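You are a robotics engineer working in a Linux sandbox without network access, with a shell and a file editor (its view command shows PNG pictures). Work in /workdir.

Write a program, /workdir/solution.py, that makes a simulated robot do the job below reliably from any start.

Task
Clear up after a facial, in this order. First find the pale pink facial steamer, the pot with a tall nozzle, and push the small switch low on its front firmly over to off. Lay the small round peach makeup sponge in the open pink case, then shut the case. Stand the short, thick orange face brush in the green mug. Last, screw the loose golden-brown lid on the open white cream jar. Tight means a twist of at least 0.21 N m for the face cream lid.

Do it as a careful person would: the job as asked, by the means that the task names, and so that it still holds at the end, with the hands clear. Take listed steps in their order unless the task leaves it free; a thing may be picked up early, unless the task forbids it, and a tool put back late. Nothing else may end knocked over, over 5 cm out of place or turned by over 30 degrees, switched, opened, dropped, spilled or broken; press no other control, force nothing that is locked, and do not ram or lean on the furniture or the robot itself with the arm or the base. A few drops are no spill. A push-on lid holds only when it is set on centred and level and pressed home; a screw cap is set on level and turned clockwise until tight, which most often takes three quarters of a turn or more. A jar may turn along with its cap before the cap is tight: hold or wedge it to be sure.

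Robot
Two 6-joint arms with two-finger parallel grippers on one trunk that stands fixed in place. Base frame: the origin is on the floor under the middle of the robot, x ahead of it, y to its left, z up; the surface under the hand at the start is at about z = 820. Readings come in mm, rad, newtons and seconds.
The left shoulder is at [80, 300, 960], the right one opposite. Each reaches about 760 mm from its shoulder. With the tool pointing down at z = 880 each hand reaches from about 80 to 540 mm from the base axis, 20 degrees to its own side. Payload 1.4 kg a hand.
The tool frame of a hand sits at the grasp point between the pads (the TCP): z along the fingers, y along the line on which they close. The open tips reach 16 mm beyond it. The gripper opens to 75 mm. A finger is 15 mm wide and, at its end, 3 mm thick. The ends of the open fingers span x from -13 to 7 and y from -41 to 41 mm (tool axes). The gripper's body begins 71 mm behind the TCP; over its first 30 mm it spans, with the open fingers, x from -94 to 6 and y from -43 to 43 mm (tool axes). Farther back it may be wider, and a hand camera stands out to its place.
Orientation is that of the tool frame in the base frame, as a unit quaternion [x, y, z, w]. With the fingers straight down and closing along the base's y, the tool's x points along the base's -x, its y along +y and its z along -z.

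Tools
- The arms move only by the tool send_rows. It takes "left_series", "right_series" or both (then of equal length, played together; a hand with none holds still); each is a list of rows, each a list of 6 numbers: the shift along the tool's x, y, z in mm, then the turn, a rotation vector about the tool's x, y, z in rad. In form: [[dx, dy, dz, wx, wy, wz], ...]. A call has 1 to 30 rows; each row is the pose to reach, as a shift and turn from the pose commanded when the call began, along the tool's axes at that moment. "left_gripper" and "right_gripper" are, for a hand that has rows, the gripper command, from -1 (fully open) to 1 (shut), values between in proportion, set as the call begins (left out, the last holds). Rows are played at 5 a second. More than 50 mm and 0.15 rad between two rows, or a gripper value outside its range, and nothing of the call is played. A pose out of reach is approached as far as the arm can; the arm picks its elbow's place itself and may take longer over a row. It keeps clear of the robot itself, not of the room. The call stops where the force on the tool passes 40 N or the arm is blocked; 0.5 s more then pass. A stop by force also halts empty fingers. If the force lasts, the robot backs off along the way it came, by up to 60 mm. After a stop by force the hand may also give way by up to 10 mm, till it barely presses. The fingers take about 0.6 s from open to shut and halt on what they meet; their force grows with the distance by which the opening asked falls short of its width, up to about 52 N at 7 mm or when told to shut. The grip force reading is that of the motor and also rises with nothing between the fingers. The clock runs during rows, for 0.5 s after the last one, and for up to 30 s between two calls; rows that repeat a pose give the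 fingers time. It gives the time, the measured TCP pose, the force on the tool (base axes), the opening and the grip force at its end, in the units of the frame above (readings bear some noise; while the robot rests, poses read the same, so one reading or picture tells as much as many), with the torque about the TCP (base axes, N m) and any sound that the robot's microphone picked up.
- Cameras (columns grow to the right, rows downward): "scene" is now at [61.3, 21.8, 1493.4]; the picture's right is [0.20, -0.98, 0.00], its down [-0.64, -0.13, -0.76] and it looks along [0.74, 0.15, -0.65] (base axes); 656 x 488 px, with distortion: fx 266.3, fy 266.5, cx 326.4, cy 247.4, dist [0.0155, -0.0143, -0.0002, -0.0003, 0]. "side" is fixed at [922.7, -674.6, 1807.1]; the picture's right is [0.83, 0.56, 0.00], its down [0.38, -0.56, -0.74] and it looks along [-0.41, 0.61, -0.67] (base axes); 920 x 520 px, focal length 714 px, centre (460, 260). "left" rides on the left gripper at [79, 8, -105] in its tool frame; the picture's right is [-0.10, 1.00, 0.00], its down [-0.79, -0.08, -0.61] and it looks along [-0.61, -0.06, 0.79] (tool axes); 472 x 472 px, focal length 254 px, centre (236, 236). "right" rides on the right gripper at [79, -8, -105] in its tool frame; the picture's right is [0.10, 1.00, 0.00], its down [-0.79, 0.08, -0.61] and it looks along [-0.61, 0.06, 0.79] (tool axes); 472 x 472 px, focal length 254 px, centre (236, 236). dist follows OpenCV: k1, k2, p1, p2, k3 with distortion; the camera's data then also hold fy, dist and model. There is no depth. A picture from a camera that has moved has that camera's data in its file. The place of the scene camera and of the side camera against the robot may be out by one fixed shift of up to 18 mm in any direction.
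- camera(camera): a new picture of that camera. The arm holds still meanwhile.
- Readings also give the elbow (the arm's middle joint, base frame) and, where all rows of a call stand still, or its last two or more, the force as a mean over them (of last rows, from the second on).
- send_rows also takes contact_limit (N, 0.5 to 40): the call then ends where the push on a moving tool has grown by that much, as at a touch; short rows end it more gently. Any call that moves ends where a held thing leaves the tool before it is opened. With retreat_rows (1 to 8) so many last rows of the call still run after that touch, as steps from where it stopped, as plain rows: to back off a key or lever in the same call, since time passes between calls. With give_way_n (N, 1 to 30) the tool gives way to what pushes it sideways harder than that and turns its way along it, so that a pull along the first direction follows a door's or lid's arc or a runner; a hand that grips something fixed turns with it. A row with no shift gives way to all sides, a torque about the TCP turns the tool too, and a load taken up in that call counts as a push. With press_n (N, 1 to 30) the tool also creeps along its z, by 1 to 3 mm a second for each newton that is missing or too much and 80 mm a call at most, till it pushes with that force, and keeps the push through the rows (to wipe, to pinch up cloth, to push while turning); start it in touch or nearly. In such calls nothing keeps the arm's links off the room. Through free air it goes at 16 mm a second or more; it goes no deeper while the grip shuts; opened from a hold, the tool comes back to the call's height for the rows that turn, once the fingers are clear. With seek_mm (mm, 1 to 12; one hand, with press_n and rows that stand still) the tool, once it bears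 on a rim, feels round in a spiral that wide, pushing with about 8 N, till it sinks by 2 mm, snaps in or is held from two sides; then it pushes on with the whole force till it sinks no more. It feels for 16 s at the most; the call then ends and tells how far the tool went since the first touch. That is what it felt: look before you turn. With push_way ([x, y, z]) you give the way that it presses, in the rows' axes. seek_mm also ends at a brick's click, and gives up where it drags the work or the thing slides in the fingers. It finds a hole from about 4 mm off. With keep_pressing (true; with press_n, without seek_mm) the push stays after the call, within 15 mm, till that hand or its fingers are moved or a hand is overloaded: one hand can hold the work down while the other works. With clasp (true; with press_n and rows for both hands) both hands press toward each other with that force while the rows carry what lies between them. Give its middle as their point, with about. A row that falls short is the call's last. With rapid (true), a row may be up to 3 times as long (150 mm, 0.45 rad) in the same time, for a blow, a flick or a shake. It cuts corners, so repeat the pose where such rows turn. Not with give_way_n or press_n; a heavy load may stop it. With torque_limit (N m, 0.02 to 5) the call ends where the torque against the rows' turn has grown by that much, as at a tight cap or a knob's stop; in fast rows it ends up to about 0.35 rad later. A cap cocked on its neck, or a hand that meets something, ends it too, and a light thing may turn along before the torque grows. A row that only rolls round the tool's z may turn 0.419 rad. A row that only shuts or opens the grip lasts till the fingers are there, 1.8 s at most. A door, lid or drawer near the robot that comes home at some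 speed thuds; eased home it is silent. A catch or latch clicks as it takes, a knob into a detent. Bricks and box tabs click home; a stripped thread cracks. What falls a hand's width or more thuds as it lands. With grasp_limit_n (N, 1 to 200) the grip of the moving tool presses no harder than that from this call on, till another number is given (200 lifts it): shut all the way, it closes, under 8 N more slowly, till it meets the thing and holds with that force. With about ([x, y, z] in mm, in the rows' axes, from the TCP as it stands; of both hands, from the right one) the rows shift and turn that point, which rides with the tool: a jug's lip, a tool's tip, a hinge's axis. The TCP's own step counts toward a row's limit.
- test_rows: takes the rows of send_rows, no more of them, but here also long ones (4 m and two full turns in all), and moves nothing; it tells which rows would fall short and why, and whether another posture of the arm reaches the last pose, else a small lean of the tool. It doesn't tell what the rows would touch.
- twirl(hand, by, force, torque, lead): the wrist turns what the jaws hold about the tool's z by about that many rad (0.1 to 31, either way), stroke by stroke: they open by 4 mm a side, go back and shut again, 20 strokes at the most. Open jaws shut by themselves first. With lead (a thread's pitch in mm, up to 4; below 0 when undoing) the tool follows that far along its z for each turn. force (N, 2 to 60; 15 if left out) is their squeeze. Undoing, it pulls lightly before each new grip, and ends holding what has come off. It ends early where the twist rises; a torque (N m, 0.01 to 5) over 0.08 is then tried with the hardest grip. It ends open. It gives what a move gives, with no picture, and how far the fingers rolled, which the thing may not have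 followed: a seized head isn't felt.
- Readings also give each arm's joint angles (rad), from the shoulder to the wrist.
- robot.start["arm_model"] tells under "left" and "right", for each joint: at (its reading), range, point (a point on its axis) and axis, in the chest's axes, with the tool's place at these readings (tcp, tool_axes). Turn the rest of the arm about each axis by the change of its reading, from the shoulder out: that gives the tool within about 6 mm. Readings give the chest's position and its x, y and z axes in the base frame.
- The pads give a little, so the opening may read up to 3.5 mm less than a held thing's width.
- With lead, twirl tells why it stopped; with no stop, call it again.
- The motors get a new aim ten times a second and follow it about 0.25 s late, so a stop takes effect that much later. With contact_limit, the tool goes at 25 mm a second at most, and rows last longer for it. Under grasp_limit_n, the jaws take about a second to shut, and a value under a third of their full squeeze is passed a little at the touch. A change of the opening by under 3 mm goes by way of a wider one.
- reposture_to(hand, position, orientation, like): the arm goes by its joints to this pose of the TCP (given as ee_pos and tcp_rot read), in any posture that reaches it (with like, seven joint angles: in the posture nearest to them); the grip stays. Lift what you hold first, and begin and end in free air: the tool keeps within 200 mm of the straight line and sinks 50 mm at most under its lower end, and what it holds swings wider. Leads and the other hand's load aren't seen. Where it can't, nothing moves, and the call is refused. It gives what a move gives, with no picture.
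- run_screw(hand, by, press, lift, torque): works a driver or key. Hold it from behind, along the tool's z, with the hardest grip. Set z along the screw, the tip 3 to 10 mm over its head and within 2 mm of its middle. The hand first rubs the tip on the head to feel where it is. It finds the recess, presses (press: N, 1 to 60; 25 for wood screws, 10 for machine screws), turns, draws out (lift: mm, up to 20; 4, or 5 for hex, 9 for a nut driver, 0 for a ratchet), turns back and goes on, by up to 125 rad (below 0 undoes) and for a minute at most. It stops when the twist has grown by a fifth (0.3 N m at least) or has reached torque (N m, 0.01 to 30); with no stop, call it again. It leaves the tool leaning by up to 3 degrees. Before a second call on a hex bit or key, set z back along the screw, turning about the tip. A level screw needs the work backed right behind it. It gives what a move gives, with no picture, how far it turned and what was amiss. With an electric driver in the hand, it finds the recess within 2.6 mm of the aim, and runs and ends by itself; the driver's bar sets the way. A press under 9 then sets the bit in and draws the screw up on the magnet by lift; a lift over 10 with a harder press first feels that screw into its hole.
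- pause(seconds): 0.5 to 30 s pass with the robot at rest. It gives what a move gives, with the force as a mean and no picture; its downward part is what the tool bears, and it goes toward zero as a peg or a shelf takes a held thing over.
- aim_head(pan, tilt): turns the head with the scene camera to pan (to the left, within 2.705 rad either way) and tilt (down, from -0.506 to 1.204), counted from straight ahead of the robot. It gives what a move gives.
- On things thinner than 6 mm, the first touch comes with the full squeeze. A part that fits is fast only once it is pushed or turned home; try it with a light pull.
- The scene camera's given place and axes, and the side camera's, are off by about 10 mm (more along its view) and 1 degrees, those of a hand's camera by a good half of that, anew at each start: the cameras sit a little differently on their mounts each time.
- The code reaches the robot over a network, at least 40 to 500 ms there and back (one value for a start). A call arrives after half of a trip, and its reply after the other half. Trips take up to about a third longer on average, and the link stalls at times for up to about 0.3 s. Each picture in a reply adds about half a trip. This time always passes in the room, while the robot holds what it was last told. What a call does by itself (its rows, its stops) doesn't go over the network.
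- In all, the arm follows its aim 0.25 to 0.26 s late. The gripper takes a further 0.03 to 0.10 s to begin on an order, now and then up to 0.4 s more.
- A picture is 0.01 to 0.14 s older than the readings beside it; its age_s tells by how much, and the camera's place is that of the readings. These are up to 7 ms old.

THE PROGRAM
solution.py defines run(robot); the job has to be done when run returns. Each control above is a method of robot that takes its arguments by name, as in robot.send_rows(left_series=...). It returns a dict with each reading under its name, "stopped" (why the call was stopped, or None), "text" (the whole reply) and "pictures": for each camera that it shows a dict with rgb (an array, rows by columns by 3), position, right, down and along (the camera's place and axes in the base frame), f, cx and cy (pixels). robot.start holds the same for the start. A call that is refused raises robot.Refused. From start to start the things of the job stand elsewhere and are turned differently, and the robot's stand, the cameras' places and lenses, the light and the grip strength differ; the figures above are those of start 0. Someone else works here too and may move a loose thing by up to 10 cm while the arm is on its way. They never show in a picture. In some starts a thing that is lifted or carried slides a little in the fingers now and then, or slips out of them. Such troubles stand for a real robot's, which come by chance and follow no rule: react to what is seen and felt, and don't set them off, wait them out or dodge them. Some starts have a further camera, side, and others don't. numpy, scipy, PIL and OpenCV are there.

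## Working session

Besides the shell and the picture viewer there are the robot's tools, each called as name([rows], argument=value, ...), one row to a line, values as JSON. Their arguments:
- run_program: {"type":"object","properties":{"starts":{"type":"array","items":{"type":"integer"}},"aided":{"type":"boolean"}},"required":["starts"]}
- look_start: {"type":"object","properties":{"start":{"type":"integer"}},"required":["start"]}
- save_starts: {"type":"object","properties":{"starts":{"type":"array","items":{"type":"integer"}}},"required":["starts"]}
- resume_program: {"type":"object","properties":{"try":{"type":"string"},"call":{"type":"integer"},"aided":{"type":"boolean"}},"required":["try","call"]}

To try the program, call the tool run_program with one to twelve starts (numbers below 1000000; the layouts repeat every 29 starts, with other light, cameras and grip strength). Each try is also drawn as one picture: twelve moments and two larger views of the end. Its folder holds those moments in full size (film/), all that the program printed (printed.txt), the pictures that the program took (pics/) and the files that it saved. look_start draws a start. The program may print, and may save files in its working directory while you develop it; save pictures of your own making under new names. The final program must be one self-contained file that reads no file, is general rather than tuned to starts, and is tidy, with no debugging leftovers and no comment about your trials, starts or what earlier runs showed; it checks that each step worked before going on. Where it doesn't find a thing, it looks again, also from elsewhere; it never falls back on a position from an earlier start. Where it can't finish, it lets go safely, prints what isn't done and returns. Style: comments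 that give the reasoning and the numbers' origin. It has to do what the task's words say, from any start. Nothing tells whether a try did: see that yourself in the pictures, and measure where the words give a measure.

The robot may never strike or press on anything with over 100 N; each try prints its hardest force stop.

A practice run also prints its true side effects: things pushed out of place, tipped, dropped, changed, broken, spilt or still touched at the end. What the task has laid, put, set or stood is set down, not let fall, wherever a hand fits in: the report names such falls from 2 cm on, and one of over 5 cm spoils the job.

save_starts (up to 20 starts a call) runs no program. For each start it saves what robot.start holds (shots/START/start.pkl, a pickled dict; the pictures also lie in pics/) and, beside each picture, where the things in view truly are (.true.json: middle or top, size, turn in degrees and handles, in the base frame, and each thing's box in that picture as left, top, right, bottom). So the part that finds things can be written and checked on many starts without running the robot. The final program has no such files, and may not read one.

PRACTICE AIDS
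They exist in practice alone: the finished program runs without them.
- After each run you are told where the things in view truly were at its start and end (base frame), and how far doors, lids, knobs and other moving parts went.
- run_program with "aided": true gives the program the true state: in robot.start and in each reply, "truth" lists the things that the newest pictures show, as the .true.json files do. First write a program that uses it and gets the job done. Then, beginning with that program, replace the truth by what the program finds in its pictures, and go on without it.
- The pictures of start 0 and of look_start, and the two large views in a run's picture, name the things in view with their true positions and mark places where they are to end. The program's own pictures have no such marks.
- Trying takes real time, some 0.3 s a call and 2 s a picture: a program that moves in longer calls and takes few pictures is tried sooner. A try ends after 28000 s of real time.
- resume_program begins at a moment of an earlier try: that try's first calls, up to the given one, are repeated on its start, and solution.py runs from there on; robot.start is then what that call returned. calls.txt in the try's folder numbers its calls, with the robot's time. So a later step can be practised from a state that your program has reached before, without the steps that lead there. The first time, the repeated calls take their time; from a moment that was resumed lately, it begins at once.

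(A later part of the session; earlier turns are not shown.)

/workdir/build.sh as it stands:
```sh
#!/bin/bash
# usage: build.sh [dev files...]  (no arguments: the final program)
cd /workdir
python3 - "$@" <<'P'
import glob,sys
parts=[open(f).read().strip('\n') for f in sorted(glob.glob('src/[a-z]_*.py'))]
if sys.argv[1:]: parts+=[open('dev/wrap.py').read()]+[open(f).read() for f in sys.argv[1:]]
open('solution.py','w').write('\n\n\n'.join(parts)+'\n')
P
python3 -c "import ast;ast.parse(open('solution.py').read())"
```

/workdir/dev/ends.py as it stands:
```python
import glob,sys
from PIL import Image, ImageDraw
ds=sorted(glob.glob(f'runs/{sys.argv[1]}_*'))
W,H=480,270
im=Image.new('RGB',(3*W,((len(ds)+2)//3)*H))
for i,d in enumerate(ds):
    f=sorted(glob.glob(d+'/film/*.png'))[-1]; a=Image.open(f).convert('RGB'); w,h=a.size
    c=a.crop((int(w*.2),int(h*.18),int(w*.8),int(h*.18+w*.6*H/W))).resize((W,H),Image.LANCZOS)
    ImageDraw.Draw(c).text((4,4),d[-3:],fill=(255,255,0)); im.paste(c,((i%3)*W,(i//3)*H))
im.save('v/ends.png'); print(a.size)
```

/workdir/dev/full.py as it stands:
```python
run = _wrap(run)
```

run_program(starts=[205], aided=true)

```text
start 205: the program ran to its end; ended at 614 s after 20 calls; force stops 0; side effects: none; picture: runs/054_start205/film.png
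truly, at the start (base frame, mm): steamer switch middle [726.0, 165.0, 836.0], turned to 9.0 degrees (shut -9.0, open 9.0); makeup sponge middle [610.0, 30.0, 834.0]; travel soap case top [480.0, -116.0, 823.0], turned 171.0 degrees; travel soap case lid middle [474.0, -156.0, 892.0], turned to 100.0 degrees (shut 0.0, open 140.0); silicone face brush middle [602.0, 211.0, 879.0], turned 157.0 degrees; mint mug top [406.0, 471.0, 824.0], turned -166.0 degrees; face cream jar middle [449.0, 242.0, 843.0], turned 109.0 degrees; electric toothbrush middle [419.0, -380.0, 840.0], turned -90.0 degrees; mouthwash bottle middle [450.0, -450.0, 904.0], turned -90.0 degrees; tooth mug middle [391.0, 467.0, 869.0], turned -166.0 degrees; mouthwash cap middle [450.0, -450.0, 982.0], turned -90.0 degrees; travel soap case middle [480.0, -116.0, 838.0], turned 171.0 degrees; electric toothbrush middle [429.0, -495.0, 840.0], turned -90.0 degrees; face cream lid middle [470.0, 90.0, 826.0], turned -90.0 degrees; nail polish cap middle [650.0, -200.0, 858.0], turned -90.0 degrees; folded glasses middle [650.0, 420.0, 841.0], turned -85.0 degrees
truly, at the end (base frame, mm): steamer switch middle [726.0, 165.0, 836.0], turned to 9.0 degrees (shut -9.0, open 9.0); makeup sponge middle [610.0, 30.0, 834.0]; travel soap case top [480.0, -116.0, 823.0], turned 171.0 degrees; travel soap case lid middle [474.0, -156.0, 892.0], turned to 100.0 degrees (shut 0.0, open 140.0); silicone face brush middle [602.0, 211.0, 879.0], turned 157.0 degrees; mint mug top [406.0, 471.0, 824.0], turned -166.0 degrees; face cream jar middle [449.0, 242.0, 843.0], turned 109.0 degrees; electric toothbrush middle [419.0, -380.0, 840.0], turned -90.0 degrees; mouthwash bottle middle [450.0, -450.0, 904.0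], turned -90.0 degrees; tooth mug middle [391.0, 467.0, 869.0], turned -166.0 degrees; mouthwash cap middle [450.0, -450.0, 982.0], turned -90.0 degrees; travel soap case middle [480.0, -116.0, 838.0], turned 171.0 degrees; electric toothbrush middle [429.0, -495.0, 840.0], turned -90.0 degrees; face cream lid middle [470.0, 90.0, 826.0], turned -90.0 degrees; nail polish cap middle [650.0, -200.0, 858.0], turned -90.0 degrees; folded glasses middle [650.0, 420.0, 841.0], turned -85.0 degrees
truly, parts that move: steamer switch turns from -9 (shut) to 9 (open) degrees: 9 at the start, 9 to 9 on the way, 9 at the end; travel soap case lid turns from 0 (shut) to 140 (open) degrees: 100 at the start, 100 to 100 on the way, 100 at the end
```

```bash
cd /workdir; ./build.sh dev/full.py
```

```text
(no output)
```

run_program(starts=[205], aided=true)

```text
start 205: the program ran to its end; ended at 386 s after 198 calls; force stops 0; side effects: none; picture: runs/055_start205/film.png
truly, at the start (base frame, mm): steamer switch middle [726.0, 165.0, 836.0], turned to 9.0 degrees (shut -9.0, open 9.0); makeup sponge middle [610.0, 30.0, 834.0]; travel soap case top [480.0, -116.0, 823.0], turned 171.0 degrees; travel soap case lid middle [474.0, -156.0, 892.0], turned to 100.0 degrees (shut 0.0, open 140.0); silicone face brush middle [602.0, 211.0, 879.0], turned 157.0 degrees; mint mug top [406.0, 471.0, 824.0], turned -166.0 degrees; face cream jar middle [449.0, 242.0, 843.0], turned 109.0 degrees; electric toothbrush middle [419.0, -380.0, 840.0], turned -90.0 degrees; mouthwash bottle middle [450.0, -450.0, 904.0], turned -90.0 degrees; tooth mug middle [391.0, 467.0, 869.0], turned -166.0 degrees; mouthwash cap middle [450.0, -450.0, 982.0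], turned -90.0 degrees; travel soap case middle [480.0, -116.0, 838.0], turned 171.0 degrees; electric toothbrush middle [429.0, -495.0, 840.0], turned -90.0 degrees; face cream lid middle [470.0, 90.0, 826.0], turned -90.0 degrees; nail polish cap middle [650.0, -200.0, 858.0], turned -90.0 degrees; folded glasses middle [650.0, 420.0, 841.0], turned -85.0 degrees
truly, at the end (base frame, mm): steamer switch middle [726.0, 165.0, 836.0], turned to -9.0 degrees (shut -9.0, open 9.0); makeup sponge middle [480.0, -116.0, 838.0]; travel soap case top [481.0, -114.0, 823.0], turned 172.0 degrees; travel soap case lid middle [481.0, -113.0, 859.0], turned to -0.0 degrees (shut 0.0, open 140.0); silicone face brush middle [405.0, 470.0, 883.0], turned -163.0 degrees; mint mug top [406.0, 471.0, 824.0], turned -166.0 degrees; face cream jar middle [447.0, 241.0, 843.0], turned 111.0 degrees; mouthwash cap middle [450.0, -450.0, 982.0], turned -90.0 degrees; tooth mug middle [391.0, 467.0, 869.0], turned -166.0 degrees; mouthwash bottle middle [450.0, -450.0, 904.0], turned -90.0 degrees; toothbrush middle [450.0, -651.0, 827.0], turned -90.0 degrees; electric toothbrush middle [429.0, -495.0, 840.0], turned -90.0 degrees; hand soap bottle middle [520.0, -550.0, 886.0], turned -90.0 degrees
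truly, parts that move: steamer switch turns from -9 (shut) to 9 (open) degrees: 9 at the start, -9 to 9 on the way, -9 at the end; travel soap case lid turns from 0 (shut) to 140 (open) degrees: 100 at the start, -0 to 100 on the way, -0 at the end; left bench drawer slides from 0 (shut) to 400 (open) mm: 0 at the start, 0 to 0 on the way, 0 at the end; UV start key slides from 0 (shut) to 3 (open) mm: -0 at the start, -0 to -0 on the way, -0 at the end; steamer nozzle turns from 0 (shut) to 45 (open) degrees: -0 at the start, -0 to -0 on the way, -0 at the end; middle bench drawer slides from 0 (shut) to 400 (open) mm: 0 at the start, 0 to 0 on the way, 0 at the end; hand soap pump slides from 0 (shut) to 12 (open) mm: -0 at the start, -0 to -0 on the way, -0 at the end
All done.  The lid bore a twist of 0.31 N m.
```

```bash
cd /workdir; ./build.sh; python3 dev/lint.py; md5sum solution.py; diff solution_v046.py solution.py; awk 'length>120' solution.py | wc -l
```

```text
1956 lines
1501     # A picture checks the ear: a fit that starts from the right state stays within 3 degrees of it.
1717     # The way in starts so far up and out that the camera sees the whole jar past the lid's near edge.
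a53c2ff15d4f08bebad1c5349fc97073  solution.py
273c273,274
<         self.blind = np.zeros(self.rgb.shape[:2], np.uint8)
---
>         self.blind, self.burnt = np.zeros(self.rgb.shape[:2], np.uint8), self.rgb.max(-1) > 252
>         self.glare = cv2.erode((self.rgb.min(-1) > 245).astype(np.float32), np.ones((3, 3)))  # flat white
309c310,312
<         self.hue, self.saturation, self.light = np.arctan2(b, a) / DEG, np.hypot(a, b), level.max(-1)
---
>         self.saturation, self.light = np.hypot(a, b), level.max(-1)
>         # Where its strongest channel is burnt out, a pixel may keep as little as a third of its red against green.
>         self.hues = np.arctan2(b, [a, np.where(self.burnt, 3 * a, a)]) / DEG
316c319
<         off = abs((self.hue - hue + 180) % 360 - 180)
---
>         off = abs((self.hues - hue + 180) % 360 - 180).min(0)
418,419c421,425
<         """The share of the visible outline that lies on edges."""
<         return (self.weight * (abs(self.misses(self.pose)) < 1.0)).mean() if len(self.weight) >= 12 else 0.0
---
>         """The share of the visible outline that lies on edges.  In glare no edge can show, so a miss counts little."""
>         if len(self.weight) < 12:
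>             return 0.0
>         hits = self.weight * (abs(self.misses(self.pose)) < 1.0)
>         return hits.sum() / (1 - 0.7 * (1 - hits) * sample(self.view.glare, self.pixels)).sum()
525c531,532
<     return view.colour("pot")[pot].sum() > 0.2 * pot.sum()
---
>     # A bright camera burns out all of the pale pot but its shaded rim, so white counts little against it.
>     return view.colour("pot")[pot].sum() > 0.2 * (1 - 0.7 * view.burnt[pot]).sum()
1257,1262c1264,1270
<     def survey(self, arm, *names):
<         """Look from above at those things that an arm has not yet seen from near by."""
<         for name in names:
<             if name in self.known and name not in arm.surveyed:
<                 if name not in self.look(self.inspect(self[name][:3], 170, [arm]), name):
<                     raise Lost(name)
---
>     def survey(self, arm, name):
>         """Look at a thing from above, unless an arm has already seen it from near by.
> 
>         In glare a pale thing shows only from so near that the hand shades the counter around it.
>         """
>         for distance in (170, HEIGHT[name] + 55):
>             if name not in arm.surveyed and name in self.look(self.inspect(self[name][:3], distance, [arm]), name):
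1263a1272,1273
>         if name not in arm.surveyed:
>             raise Lost(name)
1893c1903,1907
<             bench.survey(bench.arms[0], name)
---
>             try:
>                 bench.survey(bench.arms[0], name)
>             except Lost:  # moved, or lost in glare: its place has to be known for the hands to keep clear of it
>                 bench.known.remove(name)
>                 bench.search(name)
0
```

run_program(starts=[341,342,343,344,345,346,347,348,349,350,351,352])

```text
start 341: the program ran to its end; ended at 350 s after 170 calls; force stops 0; side effects: none; picture: runs/056_start341/film.png
truly, at the start (base frame, mm): steamer switch middle [726.0, 165.0, 836.0], turned to 9.0 degrees (shut -9.0, open 9.0); makeup sponge middle [610.0, 30.0, 834.0]; travel soap case top [589.0, -67.0, 823.0], turned 154.0 degrees; travel soap case lid middle [571.0, -103.0, 892.0], turned to 100.0 degrees (shut 0.0, open 140.0); silicone face brush middle [475.0, 311.0, 879.0], turned -158.0 degrees; face cream jar middle [421.0, 180.0, 843.0], turned -120.0 degrees; electric toothbrush middle [419.0, -380.0, 840.0], turned -90.0 degrees; mouthwash bottle middle [450.0, -450.0, 904.0], turned -90.0 degrees; tooth mug middle [419.0, 480.0, 869.0], turned 16.0 degrees; mouthwash cap middle [450.0, -450.0, 982.0], turned -90.0 degrees; electric toothbrush middle [429.0, -495.0, 840.0], turned -90.0 degrees; face cream lid middle [470.0, 90.0, 826.0], turned -90.0 degrees; folded glasses middle [650.0, 420.0, 841.0], turned -85.0 degrees; nail polish cap middle [650.0, -200.0, 858.0], turned -90.0 degrees; nail polish bottle middle [650.0, -200.0, 837.0], turned -90.0 degrees; left bench drawer middle [560.0, 396.0, 669.0], slid to 0.0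 (shut 0.0, open 400.0)
truly, at the end (base frame, mm): steamer switch middle [726.0, 165.0, 836.0], turned to -9.0 degrees (shut -9.0, open 9.0); makeup sponge middle [594.0, -70.0, 838.0]; travel soap case top [593.0, -64.0, 823.0], turned 154.0 degrees; travel soap case lid middle [593.0, -64.0, 859.0], turned to -0.0 degrees (shut 0.0, open 140.0); silicone face brush middle [403.0, 481.0, 883.0], turned -126.0 degrees; face cream jar middle [422.0, 173.0, 843.0], turned -130.0 degrees; tooth mug middle [419.0, 480.0, 869.0], turned 16.0 degrees; mouthwash cap middle [450.0, -450.0, 982.0], turned -90.0 degrees; mouthwash bottle middle [450.0, -450.0, 904.0], turned -90.0 degrees; toothbrush middle [450.0, -651.0, 827.0], turned -90.0 degrees
truly, parts that move: steamer switch turns from -9 (shut) to 9 (open) degrees: 9 at the start, -9 to 9 on the way, -9 at the end; travel soap case lid turns from 0 (shut) to 140 (open) degrees: 100 at the start, -0 to 100 on the way, -0 at the end; left bench drawer slides from 0 (shut) to 400 (open) mm: 0 at the start, 0 to 0 on the way, 0 at the end; middle bench drawer slides from 0 (shut) to 400 (open) mm: 0 at the start, 0 to 0 on the way, 0 at the end; steamer nozzle turns from 0 (shut) to 45 (open) degrees: -0 at the start, -0 to -0 on the way, -0 at the end; UV start key slides from 0 (shut) to 3 (open) mm: -0 at the start, -0 to -0 on the way, -0 at the end
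All done.  The lid bore a twist of 0.32 N m.

start 342: the program ran to its end; ended at 427 s after 227 calls; force stops 0; side effects: none; picture: runs/056_start342/film.png
truly, at the start (base frame, mm): steamer switch middle [726.0, 165.0, 836.0], turned to 9.0 degrees (shut -9.0, open 9.0); makeup sponge middle [610.0, 30.0, 834.0]; travel soap case top [441.0, -21.0, 823.0], turned 25.0 degrees; travel soap case lid middle [424.0, 16.0, 892.0], turned to 100.0 degrees (shut 0.0, open 140.0); silicone face brush middle [557.0, 180.0, 879.0], turned 127.0 degrees; mint mug top [469.0, 514.0, 824.0], turned 27.0 degrees; face cream jar middle [560.0, 99.0, 843.0], turned -68.0 degrees; electric toothbrush middle [419.0, -380.0, 840.0], turned -90.0 degrees; mouthwash bottle middle [450.0, -450.0, 904.0], turned -90.0 degrees; mouthwash cap middle [450.0, -450.0, 982.0], turned -90.0 degrees; electric toothbrush middle [429.0, -495.0, 840.0], turned -90.0 degrees; face cream lid middle [470.0, 90.0, 826.0], turned -90.0 degrees; tooth mug middle [483.0, 521.0, 869.0], turned 27.0 degrees; nail polish cap middle [650.0, -200.0, 858.0], turned -90.0 degrees; folded glasses middle [650.0, 420.0, 841.0], turned -85.0 degrees; hand soap bottle middle [520.0, -550.0, 886.0], turned -90.0 degrees
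truly, at the end (base frame, mm): steamer switch middle [726.0, 165.0, 836.0], turned to -9.0 degrees (shut -9.0, open 9.0); makeup sponge middle [444.0, -22.0, 838.0]; travel soap case top [443.0, -24.0, 823.0], turned 26.0 degrees; travel soap case lid middle [444.0, -24.0, 859.0], turned to -0.0 degrees (shut 0.0, open 140.0); silicone face brush middle [469.0, 513.0, 883.0], turned 167.0 degrees; mint mug top [469.0, 514.0, 824.0], turned 27.0 degrees; face cream jar middle [558.0, 100.0, 843.0], turned -83.0 degrees; mouthwash cap middle [450.0, -450.0, 982.0], turned -90.0 degrees; mouthwash bottle middle [450.0, -450.0, 904.0], turned -90.0 degrees; tooth mug middle [483.0, 521.0, 869.0], turned 27.0 degrees; toothbrush middle [450.0, -651.0, 827.0], turned -90.0 degrees; electric toothbrush middle [429.0, -495.0, 840.0], turned -90.0 degrees
truly, parts that move: steamer switch turns from -9 (shut) to 9 (open) degrees: 9 at the start, -9 to 9 on the way, -9 at the end; travel soap case lid turns from 0 (shut) to 140 (open) degrees: 100 at the start, -0 to 100 on the way, -0 at the end; left bench drawer slides from 0 (shut) to 400 (open) mm: 0 at the start, 0 to 0 on the way, 0 at the end; steamer nozzle turns from 0 (shut) to 45 (open) degrees: -0 at the start, -0 to -0 on the way, -0 at the end; UV start key slides from 0 (shut) to 3 (open) mm: -0 at the start, -0 to -0 on the way, -0 at the end; middle bench drawer slides from 0 (shut) to 400 (open) mm: 0 at the start, 0 to 0 on the way, 0 at the end; UV steriliser lid turns from 0 (shut) to 100 (open) degrees: -0 at the start, -0 to -0 on the way, -0 at the end; nail lamp key slides from 0 (shut) to 3 (open) mm: -0 at the start, -0 to -0 on the way, -0 at the end
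All done.  The lid bore a twist of 0.31 N m.

start 343: the program ran to its end; ended at 325 s after 176 calls; force stops 0; side effects: none; picture: runs/056_start343/film.png
truly, at the start (base frame, mm): steamer switch middle [726.0, 265.0, 836.0], turned to 9.0 degrees (shut -9.0, open 9.0); makeup sponge middle [610.0, 130.0, 834.0]; travel soap case top [372.0, 31.0, 823.0], turned 20.0 degrees; travel soap case lid middle [358.0, 69.0, 892.0], turned to 100.0 degrees (shut 0.0, open 140.0); silicone face brush middle [551.0, 468.0, 879.0], turned 136.0 degrees; face cream jar middle [412.0, 364.0, 843.0], turned -141.0 degrees; mouthwash bottle middle [450.0, -350.0, 904.0], turned -90.0 degrees; electric toothbrush middle [419.0, -280.0, 840.0], turned -90.0 degrees; mouthwash cap middle [450.0, -350.0, 982.0], turned -90.0 degrees; face cream lid middle [470.0, 190.0, 826.0], turned -90.0 degrees; electric toothbrush middle [429.0, -395.0, 840.0], turned -90.0 degrees; hand soap bottle middle [520.0, -450.0, 886.0], turned -90.0 degrees; hand soap pump middle [509.0, -450.0, 975.0], slid to -0.0 (shut 0.0, open 12.0); tooth mug middle [418.0, 552.0, 869.0], turned -27.0 degrees; travel soap case middle [372.0, 31.0, 838.0], turned 20.0 degrees; toothbrush middle [450.0, -551.0, 827.0], turned -90.0 degrees
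truly, at the end (base frame, mm): steamer switch middle [727.0, 265.0, 836.0], turned to -9.0 degrees (shut -9.0, open 9.0); makeup sponge middle [372.0, 34.0, 838.0]; travel soap case top [373.0, 30.0, 823.0], turned 20.0 degrees; travel soap case lid middle [373.0, 29.0, 859.0], turned to -0.0 degrees (shut 0.0, open 140.0); silicone face brush middle [405.0, 560.0, 883.0], turned 146.0 degrees; mint mug top [404.0, 559.0, 824.0], turned -27.0 degrees; face cream jar middle [423.0, 357.0, 843.0], turned -146.0 degrees; tooth mug middle [418.0, 552.0, 869.0], turned -27.0 degrees; face cream lid middle [423.0, 357.0, 864.0], turned 105.0 degrees; toothbrush middle [450.0, -551.0, 827.0], turned -90.0 degrees; mouthwash cap middle [450.0, -350.0, 982.0], turned -90.0 degrees
truly, parts that move: steamer switch turns from -9 (shut) to 9 (open) degrees: 9 at the start, -9 to 9 on the way, -9 at the end; travel soap case lid turns from 0 (shut) to 140 (open) degrees: 100 at the start, -0 to 100 on the way, -0 at the end; hand soap pump slides from 0 (shut) to 12 (open) mm: -0 at the start, -0 to -0 on the way, -0 at the end; left bench drawer slides from 0 (shut) to 400 (open) mm: 0 at the start, 0 to 0 on the way, 0 at the end; UV start key slides from 0 (shut) to 3 (open) mm: -0 at the start, -0 to -0 on the way, -0 at the end; middle bench drawer slides from 0 (shut) to 400 (open) mm: 0 at the start, 0 to 0 on the way, 0 at the end; steamer nozzle turns from 0 (shut) to 45 (open) degrees: -0 at the start, -0 to -0 on the way, -0 at the end; toothbrush key slides from 0 (shut) to 3 (open) mm: 0.3 at the start, 0.3 to 0.3 on the way, 0.3 at the end
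All done.  The lid bore a twist of 0.35 N m.

start 344: the program ran to its end; ended at 447 s after 242 calls; force stops 0; side effects: none; picture: runs/056_start344/film.png
truly, at the start (base frame, mm): steamer switch middle [726.0, 215.0, 836.0], turned to 9.0 degrees (shut -9.0, open 9.0); makeup sponge middle [610.0, 80.0, 834.0]; travel soap case top [404.0, 43.0, 823.0], turned 167.0 degrees; travel soap case lid middle [395.0, 3.0, 892.0], turned to 100.0 degrees (shut 0.0, open 140.0); silicone face brush middle [655.0, 309.0, 879.0], turned -119.0 degrees; mint mug top [525.0, 457.0, 824.0], turned 115.0 degrees; face cream jar middle [556.0, 322.0, 843.0], turned 58.0 degrees; electric toothbrush middle [419.0, -330.0, 840.0], turned -90.0 degrees; mouthwash bottle middle [450.0, -400.0, 904.0], turned -90.0 degrees; mouthwash cap middle [450.0, -400.0, 982.0], turned -90.0 degrees; electric toothbrush middle [429.0, -445.0, 840.0], turned -90.0 degrees; face cream lid middle [470.0, 140.0, 826.0], turned -90.0 degrees; tooth mug middle [518.0, 471.0, 869.0], turned 115.0 degrees; hand soap bottle middle [520.0, -500.0, 886.0], turned -90.0 degrees; hand soap pump middle [509.0, -500.0, 975.0], slid to -0.0 (shut 0.0, open 12.0); travel soap case middle [404.0, 43.0, 838.0], turned 167.0 degrees
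truly, at the end (base frame, mm): steamer switch middle [726.0, 215.0, 836.0], turned to -9.0 degrees (shut -9.0, open 9.0); makeup sponge middle [404.0, 43.0, 838.0]; travel soap case top [405.0, 46.0, 823.0], turned 167.0 degrees; travel soap case lid middle [405.0, 46.0, 859.0], turned to -0.0 degrees (shut 0.0, open 140.0); silicone face brush middle [525.0, 459.0, 883.0], turned -89.0 degrees; mint mug top [525.0, 457.0, 824.0], turned 115.0 degrees; face cream jar middle [555.0, 314.0, 843.0], turned 54.0 degrees; mouthwash cap middle [450.0, -400.0, 982.0], turned -90.0 degrees; mouthwash bottle middle [450.0, -400.0, 904.0], turned -90.0 degrees; toothbrush middle [450.0, -601.0, 827.0], turned -90.0 degrees; hand soap pump middle [509.0, -500.0, 975.0], slid to -0.0 (shut 0.0, open 12.0); electric toothbrush middle [429.0, -445.0, 840.0], turned -90.0 degrees; hand soap bottle middle [520.0, -500.0, 886.0], turned -90.0 degrees
truly, parts that move: steamer switch turns from -9 (shut) to 9 (open) degrees: 9 at the start, -9 to 9 on the way, -9 at the end; travel soap case lid turns from 0 (shut) to 140 (open) degrees: 100 at the start, -0 to 100 on the way, -0 at the end; hand soap pump slides from 0 (shut) to 12 (open) mm: -0 at the start, -0 to -0 on the way, -0 at the end; left bench drawer slides from 0 (shut) to 400 (open) mm: 0 at the start, 0 to 0 on the way, 0 at the end; UV start key slides from 0 (shut) to 3 (open) mm: -0 at the start, -0 to -0 on the way, -0 at the end; steamer nozzle turns from 0 (shut) to 45 (open) degrees: -0 at the start, -0 to -0 on the way, -0 at the end; middle bench drawer slides from 0 (shut) to 400 (open) mm: 0 at the start, 0 to 0 on the way, 0 at the end; UV steriliser lid turns from 0 (shut) to 100 (open) degrees: -0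 at the start, -0 to -0 on the way, -0 at the end
All done.  The lid bore a twist of 0.30 N m.

start 345: the program ran to its end; ended at 364 s after 176 calls; force stops 0; side effects: none; picture: runs/056_start345/film.png
truly, at the start (base frame, mm): steamer switch middle [676.0, 165.0, 836.0], turned to 9.0 degrees (shut -9.0, open 9.0); makeup sponge middle [560.0, 30.0, 834.0]; travel soap case top [402.0, -30.0, 823.0], turned -164.0 degrees; travel soap case lid middle [413.0, -69.0, 892.0], turned to 100.0 degrees (shut 0.0, open 140.0); silicone face brush middle [460.0, 318.0, 879.0], turned -44.0 degrees; face cream jar middle [371.0, 230.0, 843.0], turned 37.0 degrees; electric toothbrush middle [369.0, -380.0, 840.0], turned -90.0 degrees; mouthwash bottle middle [400.0, -450.0, 904.0], turned -90.0 degrees; electric toothbrush middle [379.0, -495.0, 840.0], turned -90.0 degrees; tooth mug middle [388.0, 510.0, 869.0], turned 159.0 degrees; face cream lid middle [420.0, 90.0, 826.0], turned -90.0 degrees; nail polish cap middle [600.0, -200.0, 858.0], turned -90.0 degrees; folded glasses middle [600.0, 420.0, 841.0], turned -85.0 degrees; nail polish bottle middle [600.0, -200.0, 837.0], turned -90.0 degrees; wax pot middle [640.0, -372.0, 864.0], turned -110.0 degrees; left bench drawer middle [510.0, 396.0, 669.0], slid to 0.0 (shut 0.0, open 400.0)
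truly, at the end (base frame, mm): steamer switch middle [676.0, 165.0, 836.0], turned to -9.0 degrees (shut -9.0, open 9.0); makeup sponge middle [402.0, -32.0, 838.0]; travel soap case top [400.0, -29.0, 823.0], turned -164.0 degrees; travel soap case lid middle [400.0, -29.0, 859.0], turned to -0.0 degrees (shut 0.0, open 140.0); silicone face brush middle [402.0, 505.0, 883.0], turned -24.0 degrees; mint mug top [403.0, 504.0, 824.0], turned 159.0 degrees; face cream jar middle [375.0, 224.0, 843.0], turned 30.0 degrees; mouthwash cap middle [400.0, -450.0, 982.0], turned -90.0 degrees; mouthwash bottle middle [400.0, -450.0, 904.0], turned -90.0 degrees; tooth mug middle [388.0, 510.0, 869.0], turned 159.0 degrees; toothbrush middle [400.0, -651.0, 827.0], turned -90.0 degrees; electric toothbrush middle [379.0, -495.0, 840.0], turned -90.0 degrees; hand soap bottle middle [470.0, -550.0, 886.0], turned -90.0 degrees; electric toothbrush middle [369.0, -380.0, 840.0], turned -90.0 degrees
truly, parts that move: steamer switch turns from -9 (shut) to 9 (open) degrees: 9 at the start, -9 to 9 on the way, -9 at the end; travel soap case lid turns from 0 (shut) to 140 (open) degrees: 100 at the start, 0 to 100 on the way, -0 at the end; left bench drawer slides from 0 (shut) to 400 (open) mm: 0 at the start, 0 to 0 on the way, 0 at the end; middle bench drawer slides from 0 (shut) to 400 (open) mm: 0 at the start, 0 to 0 on the way, 0 at the end; hand soap pump slides from 0 (shut) to 12 (open) mm: -0 at the start, -0 to -0 on the way, -0 at the end; UV start key slides from 0 (shut) to 3 (open) mm: -0 at the start, -0 to -0 on the way, -0 at the end; steamer nozzle turns from 0 (shut) to 45 (open) degrees: -0 at the start, -0 to -0 on the way, -0 at the end
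All done.  The lid bore a twist of 0.33 N m.

start 346: the program ran to its end; ended at 368 s after 208 calls; force stops 0; side effects: none; picture: runs/056_start346/film.png
truly, at the start (base frame, mm): steamer switch middle [726.0, 215.0, 836.0], turned to 9.0 degrees (shut -9.0, open 9.0); makeup sponge middle [610.0, 80.0, 834.0]; travel soap case top [514.0, 30.0, 823.0], turned 7.0 degrees; travel soap case lid middle [509.0, 70.0, 892.0], turned to 100.0 degrees (shut 0.0, open 140.0); silicone face brush middle [498.0, 463.0, 879.0], turned -21.0 degrees; mint mug top [486.0, 566.0, 824.0], turned -159.0 degrees; face cream jar middle [351.0, 251.0, 843.0], turned 11.0 degrees; electric toothbrush middle [419.0, -330.0, 840.0], turned -90.0 degrees; mouthwash bottle middle [450.0, -400.0, 904.0], turned -90.0 degrees; mouthwash cap middle [450.0, -400.0, 982.0], turned -90.0 degrees; electric toothbrush middle [429.0, -445.0, 840.0], turned -90.0 degrees; face cream lid middle [470.0, 140.0, 826.0], turned -90.0 degrees; hand soap bottle middle [520.0, -500.0, 886.0], turned -90.0 degrees; hand soap pump middle [509.0, -500.0, 975.0], slid to -0.0 (shut 0.0, open 12.0); tooth mug middle [471.0, 560.0, 869.0], turned -159.0 degrees; nail polish cap middle [650.0, -150.0, 858.0], turned -90.0 degrees
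truly, at the end (base frame, mm): steamer switch middle [727.0, 215.0, 836.0], turned to -9.0 degrees (shut -9.0, open 9.0); makeup sponge middle [519.0, 29.0, 838.0]; travel soap case top [515.0, 28.0, 823.0], turned 7.0 degrees; travel soap case lid middle [515.0, 27.0, 859.0], turned to -0.0 degrees (shut 0.0, open 140.0); silicone face brush middle [485.0, 565.0, 883.0], turned -71.0 degrees; mint mug top [486.0, 566.0, 824.0], turned -159.0 degrees; face cream jar middle [356.0, 243.0, 843.0], turned 5.0 degrees; mouthwash cap middle [450.0, -400.0, 982.0], turned -90.0 degrees; mouthwash bottle middle [450.0, -400.0, 904.0], turned -90.0 degrees; toothbrush middle [450.0, -601.0, 827.0], turned -90.0 degrees; tooth mug middle [471.0, 560.0, 869.0], turned -159.0 degrees; hand soap pump middle [509.0, -500.0, 975.0], slid to -0.0 (shut 0.0, open 12.0); face cream lid middle [356.0, 243.0, 864.0], turned 93.0 degrees
truly, parts that move: steamer switch turns from -9 (shut) to 9 (open) degrees: 9 at the start, -9 to 9 on the way, -9 at the end; travel soap case lid turns from 0 (shut) to 140 (open) degrees: 100 at the start, 0 to 100 on the way, -0 at the end; hand soap pump slides from 0 (shut) to 12 (open) mm: -0 at the start, -0 to -0 on the way, -0 at the end; left bench drawer slides from 0 (shut) to 400 (open) mm: 0 at the start, 0 to 0 on the way, 0 at the end; steamer nozzle turns from 0 (shut) to 45 (open) degrees: -0 at the start, -0 to -0 on the way, -0 at the end; UV start key slides from 0 (shut) to 3 (open) mm: -0 at the start, -0 to -0 on the way, -0 at the end; middle bench drawer slides from 0 (shut) to 400 (open) mm: 0 at the start, 0 to 0 on the way, 0 at the end; toothbrush key slides from 0 (shut) to 3 (open) mm: 0.3 at the start, 0.3 to 0.3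 on the way, 0.3 at the end
All done.  The lid bore a twist of 0.31 N m.

start 347: the program ran to its end; ended at 420 s after 221 calls; force stops 0; side effects: none; picture: runs/056_start347/film.png
truly, at the start (base frame, mm): steamer switch middle [776.0, 165.0, 836.0], turned to 9.0 degrees (shut -9.0, open 9.0); makeup sponge middle [660.0, 30.0, 834.0]; travel soap case top [610.0, -125.0, 823.0], turned 28.0 degrees; travel soap case lid middle [591.0, -89.0, 892.0], turned to 100.0 degrees (shut 0.0, open 140.0); silicone face brush middle [447.0, 343.0, 879.0], turned 53.0 degrees; mint mug top [548.0, 503.0, 824.0], turned 99.0 degrees; face cream jar middle [525.0, 229.0, 843.0], turned 145.0 degrees; electric toothbrush middle [469.0, -380.0, 840.0], turned -90.0 degrees; mouthwash bottle middle [500.0, -450.0, 904.0], turned -90.0 degrees; mouthwash cap middle [500.0, -450.0, 982.0], turned -90.0 degrees; electric toothbrush middle [479.0, -495.0, 840.0], turned -90.0 degrees; travel soap case middle [610.0, -125.0, 838.0], turned 28.0 degrees; face cream lid middle [520.0, 90.0, 826.0], turned -90.0 degrees; tooth mug middle [546.0, 518.0, 869.0], turned 99.0 degrees; nail polish cap middle [700.0, -200.0, 858.0], turned -90.0 degrees; nail polish bottle middle [700.0, -200.0, 837.0], turned -90.0 degrees
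truly, at the end (base frame, mm): steamer switch middle [777.0, 165.0, 836.0], turned to -9.0 degrees (shut -9.0, open 9.0); makeup sponge middle [615.0, -120.0, 838.0]; travel soap case top [611.0, -127.0, 823.0], turned 29.0 degrees; travel soap case lid middle [612.0, -127.0, 859.0], turned to 0.1 degrees (shut 0.0, open 140.0); silicone face brush middle [549.0, 503.0, 883.0], turned 73.0 degrees; mint mug top [548.0, 503.0, 824.0], turned 99.0 degrees; face cream jar middle [522.0, 227.0, 843.0], turned 134.0 degrees; mouthwash cap middle [500.0, -450.0, 982.0], turned -90.0 degrees
truly, parts that move: steamer switch turns from -9 (shut) to 9 (open) degrees: 9 at the start, -9 to 9 on the way, -9 at the end; travel soap case lid turns from 0 (shut) to 140 (open) degrees: 100 at the start, 0.1 to 100 on the way, 0.1 at the end; middle bench drawer slides from 0 (shut) to 400 (open) mm: 0 at the start, 0 to 0 on the way, 0 at the end; left bench drawer slides from 0 (shut) to 400 (open) mm: 0 at the start, 0 to 0 on the way, 0 at the end; UV start key slides from 0 (shut) to 3 (open) mm: -0 at the start, -0 to -0 on the way, -0 at the end; steamer nozzle turns from 0 (shut) to 45 (open) degrees: -0 at the start, -0 to -0 on the way, -0 at the end; ultrasonic start key slides from 0 (shut) to 3 (open) mm: -0 at the start, -0 to -0 on the way, -0 at the end
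All done.  The lid bore a twist of 0.29 N m.

start 348: the program ran to its end; ended at 326 s after 179 calls; force stops 0; side effects: none; picture: runs/056_start348/film.png
truly, at the start (base frame, mm): steamer switch middle [726.0, 165.0, 836.0], turned to 9.0 degrees (shut -9.0, open 9.0); makeup sponge middle [610.0, 30.0, 834.0]; travel soap case top [507.0, -102.0, 823.0], turned -140.0 degrees; travel soap case lid middle [533.0, -133.0, 892.0], turned to 100.0 degrees (shut 0.0, open 140.0); silicone face brush middle [509.0, 258.0, 879.0], turned -180.0 degrees; mint mug top [508.0, 537.0, 824.0], turned 56.0 degrees; face cream jar middle [417.0, 175.0, 843.0], turned 44.0 degrees; electric toothbrush middle [419.0, -380.0, 840.0], turned -90.0 degrees; mouthwash bottle middle [450.0, -450.0, 904.0], turned -90.0 degrees; mouthwash cap middle [450.0, -450.0, 982.0], turned -90.0 degrees; electric toothbrush middle [429.0, -495.0, 840.0], turned -90.0 degrees; travel soap case middle [507.0, -102.0, 838.0], turned -140.0 degrees; face cream lid middle [470.0, 90.0, 826.0], turned -90.0 degrees; tooth mug middle [517.0, 550.0, 869.0], turned 56.0 degrees; nail polish cap middle [650.0, -200.0, 858.0], turned -90.0 degrees; folded glasses middle [650.0, 420.0, 841.0], turned -85.0 degrees
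truly, at the end (base frame, mm): steamer switch middle [726.0, 165.0, 836.0], turned to -9.0 degrees (shut -9.0, open 9.0); makeup sponge middle [506.0, -103.0, 838.0]; travel soap case top [506.0, -101.0, 823.0], turned -140.0 degrees; travel soap case lid middle [506.0, -101.0, 859.0], turned to -0.0 degrees (shut 0.0, open 140.0); silicone face brush middle [508.0, 535.0, 883.0], turned -130.0 degrees; mint mug top [508.0, 537.0, 824.0], turned 56.0 degrees; face cream jar middle [417.0, 170.0, 843.0], turned 40.0 degrees; mouthwash bottle middle [450.0, -450.0, 904.0], turned -90.0 degrees; toothbrush middle [450.0, -651.0, 827.0], turned -90.0 degrees
truly, parts that move: steamer switch turns from -9 (shut) to 9 (open) degrees: 9 at the start, -9 to 9 on the way, -9 at the end; travel soap case lid turns from 0 (shut) to 140 (open) degrees: 100 at the start, -0 to 100 on the way, -0 at the end; left bench drawer slides from 0 (shut) to 400 (open) mm: 0 at the start, 0 to 0 on the way, 0 at the end; ultrasonic start key slides from 0 (shut) to 3 (open) mm: -0 at the start, -0 to -0 on the way, -0 at the end; UV start key slides from 0 (shut) to 3 (open) mm: -0 at the start, -0 to -0 on the way, -0 at the end; middle bench drawer slides from 0 (shut) to 400 (open) mm: 0 at the start, 0 to 0 on the way, 0 at the end; steamer nozzle turns from 0 (shut) to 45 (open) degrees: -0 at the start, -0 to -0 on the way, -0 at the end; ultrasonic cleaner lid turns from 0 (shut) to 100 (open) degrees: -0 at the start, -0 to -0 on the way, -0 at the end
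All done.  The lid bore a twist of 0.31 N m.

start 349: the program ran to its end; ended at 470 s after 243 calls; force stops 0; side effects: none; picture: runs/056_start349/film.png
truly, at the start (base frame, mm): steamer switch middle [776.0, 115.0, 836.0], turned to 9.0 degrees (shut -9.0, open 9.0); makeup sponge middle [660.0, -20.0, 834.0]; travel soap case top [669.0, -133.0, 823.0], turned 63.0 degrees; travel soap case lid middle [633.0, -114.0, 892.0], turned to 100.0 degrees (shut 0.0, open 140.0); silicone face brush middle [629.0, 193.0, 879.0], turned -152.0 degrees; face cream jar middle [473.0, 139.0, 843.0], turned -84.0 degrees; tooth mug middle [451.0, 370.0, 869.0], turned -99.0 degrees; electric toothbrush middle [469.0, -430.0, 840.0], turned -90.0 degrees; mouthwash bottle middle [500.0, -500.0, 904.0], turned -90.0 degrees; mouthwash cap middle [500.0, -500.0, 982.0], turned -90.0 degrees; electric toothbrush middle [479.0, -545.0, 840.0], turned -90.0 degrees; nail polish cap middle [700.0, -250.0, 858.0], turned -90.0 degrees; nail polish bottle middle [700.0, -250.0, 837.0], turned -90.0 degrees; middle bench drawer middle [610.0, -201.0, 669.0], slid to 0.0 (shut 0.0, open 400.0); travel soap case middle [669.0, -133.0, 838.0], turned 63.0 degrees; face cream lid middle [520.0, 40.0, 826.0], turned -90.0 degrees
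truly, at the end (base frame, mm): steamer switch middle [776.0, 115.0, 836.0], turned to -9.0 degrees (shut -9.0, open 9.0); makeup sponge middle [674.0, -133.0, 838.0]; travel soap case top [672.0, -133.0, 823.0], turned 63.0 degrees; travel soap case lid middle [673.0, -133.0, 859.0], turned to -0.0 degrees (shut 0.0, open 140.0); silicone face brush middle [452.0, 385.0, 883.0], turned -132.0 degrees; face cream jar middle [472.0, 136.0, 843.0], turned -108.0 degrees; mouthwash cap middle [500.0, -500.0, 982.0], turned -90.0 degrees; mouthwash bottle middle [500.0, -500.0, 904.0], turned -90.0 degrees; tooth mug middle [451.0, 370.0, 869.0], turned -99.0 degrees
truly, parts that move: steamer switch turns from -9 (shut) to 9 (open) degrees: 9 at the start, -9 to 9 on the way, -9 at the end; travel soap case lid turns from 0 (shut) to 140 (open) degrees: 100 at the start, -0 to 100 on the way, -0 at the end; middle bench drawer slides from 0 (shut) to 400 (open) mm: 0 at the start, 0 to 0 on the way, 0 at the end; left bench drawer slides from 0 (shut) to 400 (open) mm: 0 at the start, 0 to 0 on the way, 0 at the end; UV start key slides from 0 (shut) to 3 (open) mm: -0 at the start, -0 to -0 on the way, -0 at the end; steamer nozzle turns from 0 (shut) to 45 (open) degrees: -0 at the start, -0 to -0 on the way, -0 at the end; toothbrush key slides from 0 (shut) to 3 (open) mm: 0.3 at the start, 0.3 to 0.3 on the way, 0.3 at the end; hand soap pump slides from 0 (shut) to 12 (open) mm: -0 at the start, -0 to -0 on the way, -0 at the end
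All done.  The lid bore a twist of 0.30 N m.

start 350: the program ran to its end; ended at 448 s after 219 calls; force stops 0; side effects: none; picture: runs/056_start350/film.png
truly, at the start (base frame, mm): steamer switch middle [726.0, 165.0, 836.0], turned to 9.0 degrees (shut -9.0, open 9.0); makeup sponge middle [610.0, 30.0, 834.0]; travel soap case top [480.0, -116.0, 823.0], turned 171.0 degrees; travel soap case lid middle [474.0, -156.0, 892.0], turned to 100.0 degrees (shut 0.0, open 140.0); silicone face brush middle [602.0, 211.0, 879.0], turned 157.0 degrees; face cream jar middle [449.0, 242.0, 843.0], turned 109.0 degrees; electric toothbrush middle [419.0, -380.0, 840.0], turned -90.0 degrees; mouthwash bottle middle [450.0, -450.0, 904.0], turned -90.0 degrees; tooth mug middle [391.0, 467.0, 869.0], turned -166.0 degrees; mouthwash cap middle [450.0, -450.0, 982.0], turned -90.0 degrees; travel soap case middle [480.0, -116.0, 838.0], turned 171.0 degrees; electric toothbrush middle [429.0, -495.0, 840.0], turned -90.0 degrees; face cream lid middle [470.0, 90.0, 826.0], turned -90.0 degrees; nail polish cap middle [650.0, -200.0, 858.0], turned -90.0 degrees; nail polish bottle middle [650.0, -200.0, 837.0], turned -90.0 degrees; folded glasses middle [650.0, 420.0, 841.0], turned -85.0 degrees
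truly, at the end (base frame, mm): steamer switch middle [726.0, 165.0, 836.0], turned to -9.0 degrees (shut -9.0, open 9.0); makeup sponge middle [480.0, -117.0, 838.0]; travel soap case top [481.0, -115.0, 823.0], turned 171.0 degrees; travel soap case lid middle [481.0, -114.0, 859.0], turned to 0.0 degrees (shut 0.0, open 140.0); silicone face brush middle [404.0, 470.0, 883.0], turned -153.0 degrees; face cream jar middle [446.0, 240.0, 843.0], turned 95.0 degrees; tooth mug middle [391.0, 467.0, 869.0], turned -166.0 degrees; mouthwash cap middle [450.0, -450.0, 982.0], turned -90.0 degrees; mouthwash bottle middle [450.0, -450.0, 904.0], turned -90.0 degrees; hand soap pump middle [509.0, -550.0, 975.0], slid to -0.0 (shut 0.0, open 12.0); toothbrush middle [450.0, -651.0, 827.0], turned -90.0 degrees; electric toothbrush middle [429.0, -495.0, 840.0], turned -90.0 degrees
truly, parts that move: steamer switch turns from -9 (shut) to 9 (open) degrees: 9 at the start, -9 to 9 on the way, -9 at the end; travel soap case lid turns from 0 (shut) to 140 (open) degrees: 100 at the start, 0 to 100 on the way, 0 at the end; hand soap pump slides from 0 (shut) to 12 (open) mm: -0 at the start, -0 to -0 on the way, -0 at the end; left bench drawer slides from 0 (shut) to 400 (open) mm: 0 at the start, 0 to 0 on the way, 0 at the end; steamer nozzle turns from 0 (shut) to 45 (open) degrees: -0 at the start, -0 to -0 on the way, -0 at the end; middle bench drawer slides from 0 (shut) to 400 (open) mm: 0 at the start, 0 to 0 on the way, 0 at the end; UV start key slides from 0 (shut) to 3 (open) mm: -0 at the start, -0 to -0 on the way, -0 at the end; UV steriliser lid turns from 0 (shut) to 100 (open) degrees: -0 at the start, -0 to -0 on the way, -0 at the end
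All done.  The lid bore a twist of 0.38 N m.

start 351: the program ran to its end; ended at 531 s after 252 calls; force stops 0; side effects: none; picture: runs/056_start351/film.png
truly, at the start (base frame, mm): steamer switch middle [676.0, 115.0, 836.0], turned to 9.0 degrees (shut -9.0, open 9.0); makeup sponge middle [560.0, -20.0, 834.0]; travel soap case top [452.0, -202.0, 823.0], turned -156.0 degrees; travel soap case lid middle [469.0, -239.0, 892.0], turned to 100.0 degrees (shut 0.0, open 140.0); silicone face brush middle [389.0, 261.0, 879.0], turned -34.0 degrees; mint mug top [485.0, 519.0, 824.0], turned -159.0 degrees; face cream jar middle [452.0, 174.0, 843.0], turned 166.0 degrees; folded glasses middle [600.0, 370.0, 841.0], turned -85.0 degrees; travel soap case middle [452.0, -202.0, 838.0], turned -156.0 degrees; electric toothbrush middle [369.0, -430.0, 840.0], turned -90.0 degrees; tooth mug middle [470.0, 513.0, 869.0], turned -159.0 degrees; mouthwash bottle middle [400.0, -500.0, 904.0], turned -90.0 degrees; left bench drawer middle [510.0, 346.0, 669.0], slid to 0.0 (shut 0.0, open 400.0); comb middle [715.0, 260.0, 822.0], turned -82.0 degrees; jade bangle middle [705.0, 390.0, 825.0], turned -90.0 degrees; face cream lid middle [420.0, 40.0, 826.0], turned -90.0 degrees
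truly, at the end (base frame, mm): steamer switch middle [676.0, 115.0, 836.0], turned to -9.0 degrees (shut -9.0, open 9.0); makeup sponge middle [447.0, -203.0, 838.0]; travel soap case top [450.0, -200.0, 823.0], turned -157.0 degrees; travel soap case lid middle [450.0, -199.0, 859.0], turned to -0.0 degrees (shut 0.0, open 140.0); silicone face brush middle [483.0, 518.0, 883.0], turned 27.0 degrees; mint mug top [485.0, 519.0, 824.0], turned -159.0 degrees; face cream jar middle [448.0, 174.0, 843.0], turned 161.0 degrees; mouthwash bottle middle [400.0, -500.0, 904.0], turned -90.0 degrees; electric toothbrush middle [379.0, -545.0, 840.0], turned -90.0 degrees; toothbrush middle [400.0, -701.0, 827.0], turned -90.0 degrees; electric toothbrush middle [369.0, -430.0, 840.0], turned -90.0 degrees; tooth mug middle [470.0, 513.0, 869.0], turned -159.0 degrees
truly, parts that move: steamer switch turns from -9 (shut) to 9 (open) degrees: 9 at the start, -9 to 9 on the way, -9 at the end; travel soap case lid turns from 0 (shut) to 140 (open) degrees: 100 at the start, -0 to 100 on the way, -0 at the end; left bench drawer slides from 0 (shut) to 400 (open) mm: 0 at the start, 0 to 0 on the way, 0 at the end; middle bench drawer slides from 0 (shut) to 400 (open) mm: 0 at the start, 0 to 0 on the way, 0 at the end; ultrasonic start key slides from 0 (shut) to 3 (open) mm: -0 at the start, -0 to -0 on the way, -0 at the end; hand soap pump slides from 0 (shut) to 12 (open) mm: -0 at the start, -0 to -0 on the way, -0 at the end; UV start key slides from 0 (shut) to 3 (open) mm: -0 at the start, -0 to -0 on the way, -0 at the end; steamer nozzle turns from 0 (shut) to 45 (open) degrees: -0 at the start, -0 to -0 on the way, -0 at the end
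All done.  The lid bore a twist of 0.34 N m.

start 352: the program ran to its end; ended at 388 s after 198 calls; force stops 0; side effects: none; picture: runs/056_start352/film.png
truly, at the start (base frame, mm): steamer switch middle [676.0, 165.0, 836.0], turned to 9.0 degrees (shut -9.0, open 9.0); makeup sponge middle [560.0, 30.0, 834.0]; travel soap case top [423.0, -95.0, 823.0], turned -151.0 degrees; travel soap case lid middle [443.0, -131.0, 892.0], turned to 100.0 degrees (shut 0.0, open 140.0); silicone face brush middle [536.0, 180.0, 879.0], turned 2.0 degrees; mint mug top [402.0, 423.0, 824.0], turned -31.0 degrees; face cream jar middle [465.0, 173.0, 843.0], turned -83.0 degrees; electric toothbrush middle [369.0, -380.0, 840.0], turned -90.0 degrees; tooth mug middle [415.0, 415.0, 869.0], turned -31.0 degrees; mouthwash bottle middle [400.0, -450.0, 904.0], turned -90.0 degrees; electric toothbrush middle [379.0, -495.0, 840.0], turned -90.0 degrees; travel soap case middle [423.0, -95.0, 838.0], turned -151.0 degrees; face cream lid middle [420.0, 90.0, 826.0], turned -90.0 degrees; nail polish cap middle [600.0, -200.0, 858.0], turned -90.0 degrees; nail polish bottle middle [600.0, -200.0, 837.0], turned -90.0 degrees; folded glasses middle [600.0, 420.0, 841.0], turned -85.0 degrees
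truly, at the end (base frame, mm): steamer switch middle [676.0, 165.0, 836.0], turned to -9.0 degrees (shut -9.0, open 9.0); makeup sponge middle [422.0, -94.0, 838.0]; travel soap case top [422.0, -93.0, 823.0], turned -152.0 degrees; travel soap case lid middle [421.0, -92.0, 859.0], turned to -0.0 degrees (shut 0.0, open 140.0); silicone face brush middle [403.0, 422.0, 883.0], turned 22.0 degrees; face cream jar middle [465.0, 172.0, 843.0], turned -83.0 degrees; mouthwash cap middle [400.0, -450.0, 982.0], turned -90.0 degrees; mouthwash bottle middle [400.0, -450.0, 904.0], turned -90.0 degrees; tooth mug middle [415.0, 415.0, 869.0], turned -31.0 degrees; hand soap pump middle [459.0, -550.0, 975.0], slid to -0.0 (shut 0.0, open 12.0); toothbrush middle [400.0, -651.0, 827.0], turned -90.0 degrees; electric toothbrush middle [379.0, -495.0, 840.0], turned -90.0 degrees; hand soap bottle middle [470.0, -550.0, 886.0], turned -90.0 degrees; electric toothbrush middle [369.0, -380.0, 840.0], turned -90.0 degrees
truly, parts that move: steamer switch turns from -9 (shut) to 9 (open) degrees: 9 at the start, -9 to 9 on the way, -9 at the end; travel soap case lid turns from 0 (shut) to 140 (open) degrees: 100 at the start, -0 to 100 on the way, -0 at the end; hand soap pump slides from 0 (shut) to 12 (open) mm: -0 at the start, -0 to -0 on the way, -0 at the end; left bench drawer slides from 0 (shut) to 400 (open) mm: 0 at the start, 0 to 0 on the way, 0 at the end; steamer nozzle turns from 0 (shut) to 45 (open) degrees: -0 at the start, -0 to -0 on the way, -0 at the end; UV start key slides from 0 (shut) to 3 (open) mm: -0 at the start, -0 to -0 on the way, -0 at the end; middle bench drawer slides from 0 (shut) to 400 (open) mm: 0 at the start, 0 to 0 on the way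, 0 at the end
All done.  The lid bore a twist of 0.31 N m.
```

```bash
cd /workdir; python3 dev/ends.py 056; md5sum solution.py runs/056_start352/solution.py
```

```text
(640, 400)
a53c2ff15d4f08bebad1c5349fc97073  solution.py
a53c2ff15d4f08bebad1c5349fc97073  runs/056_start352/solution.py
```

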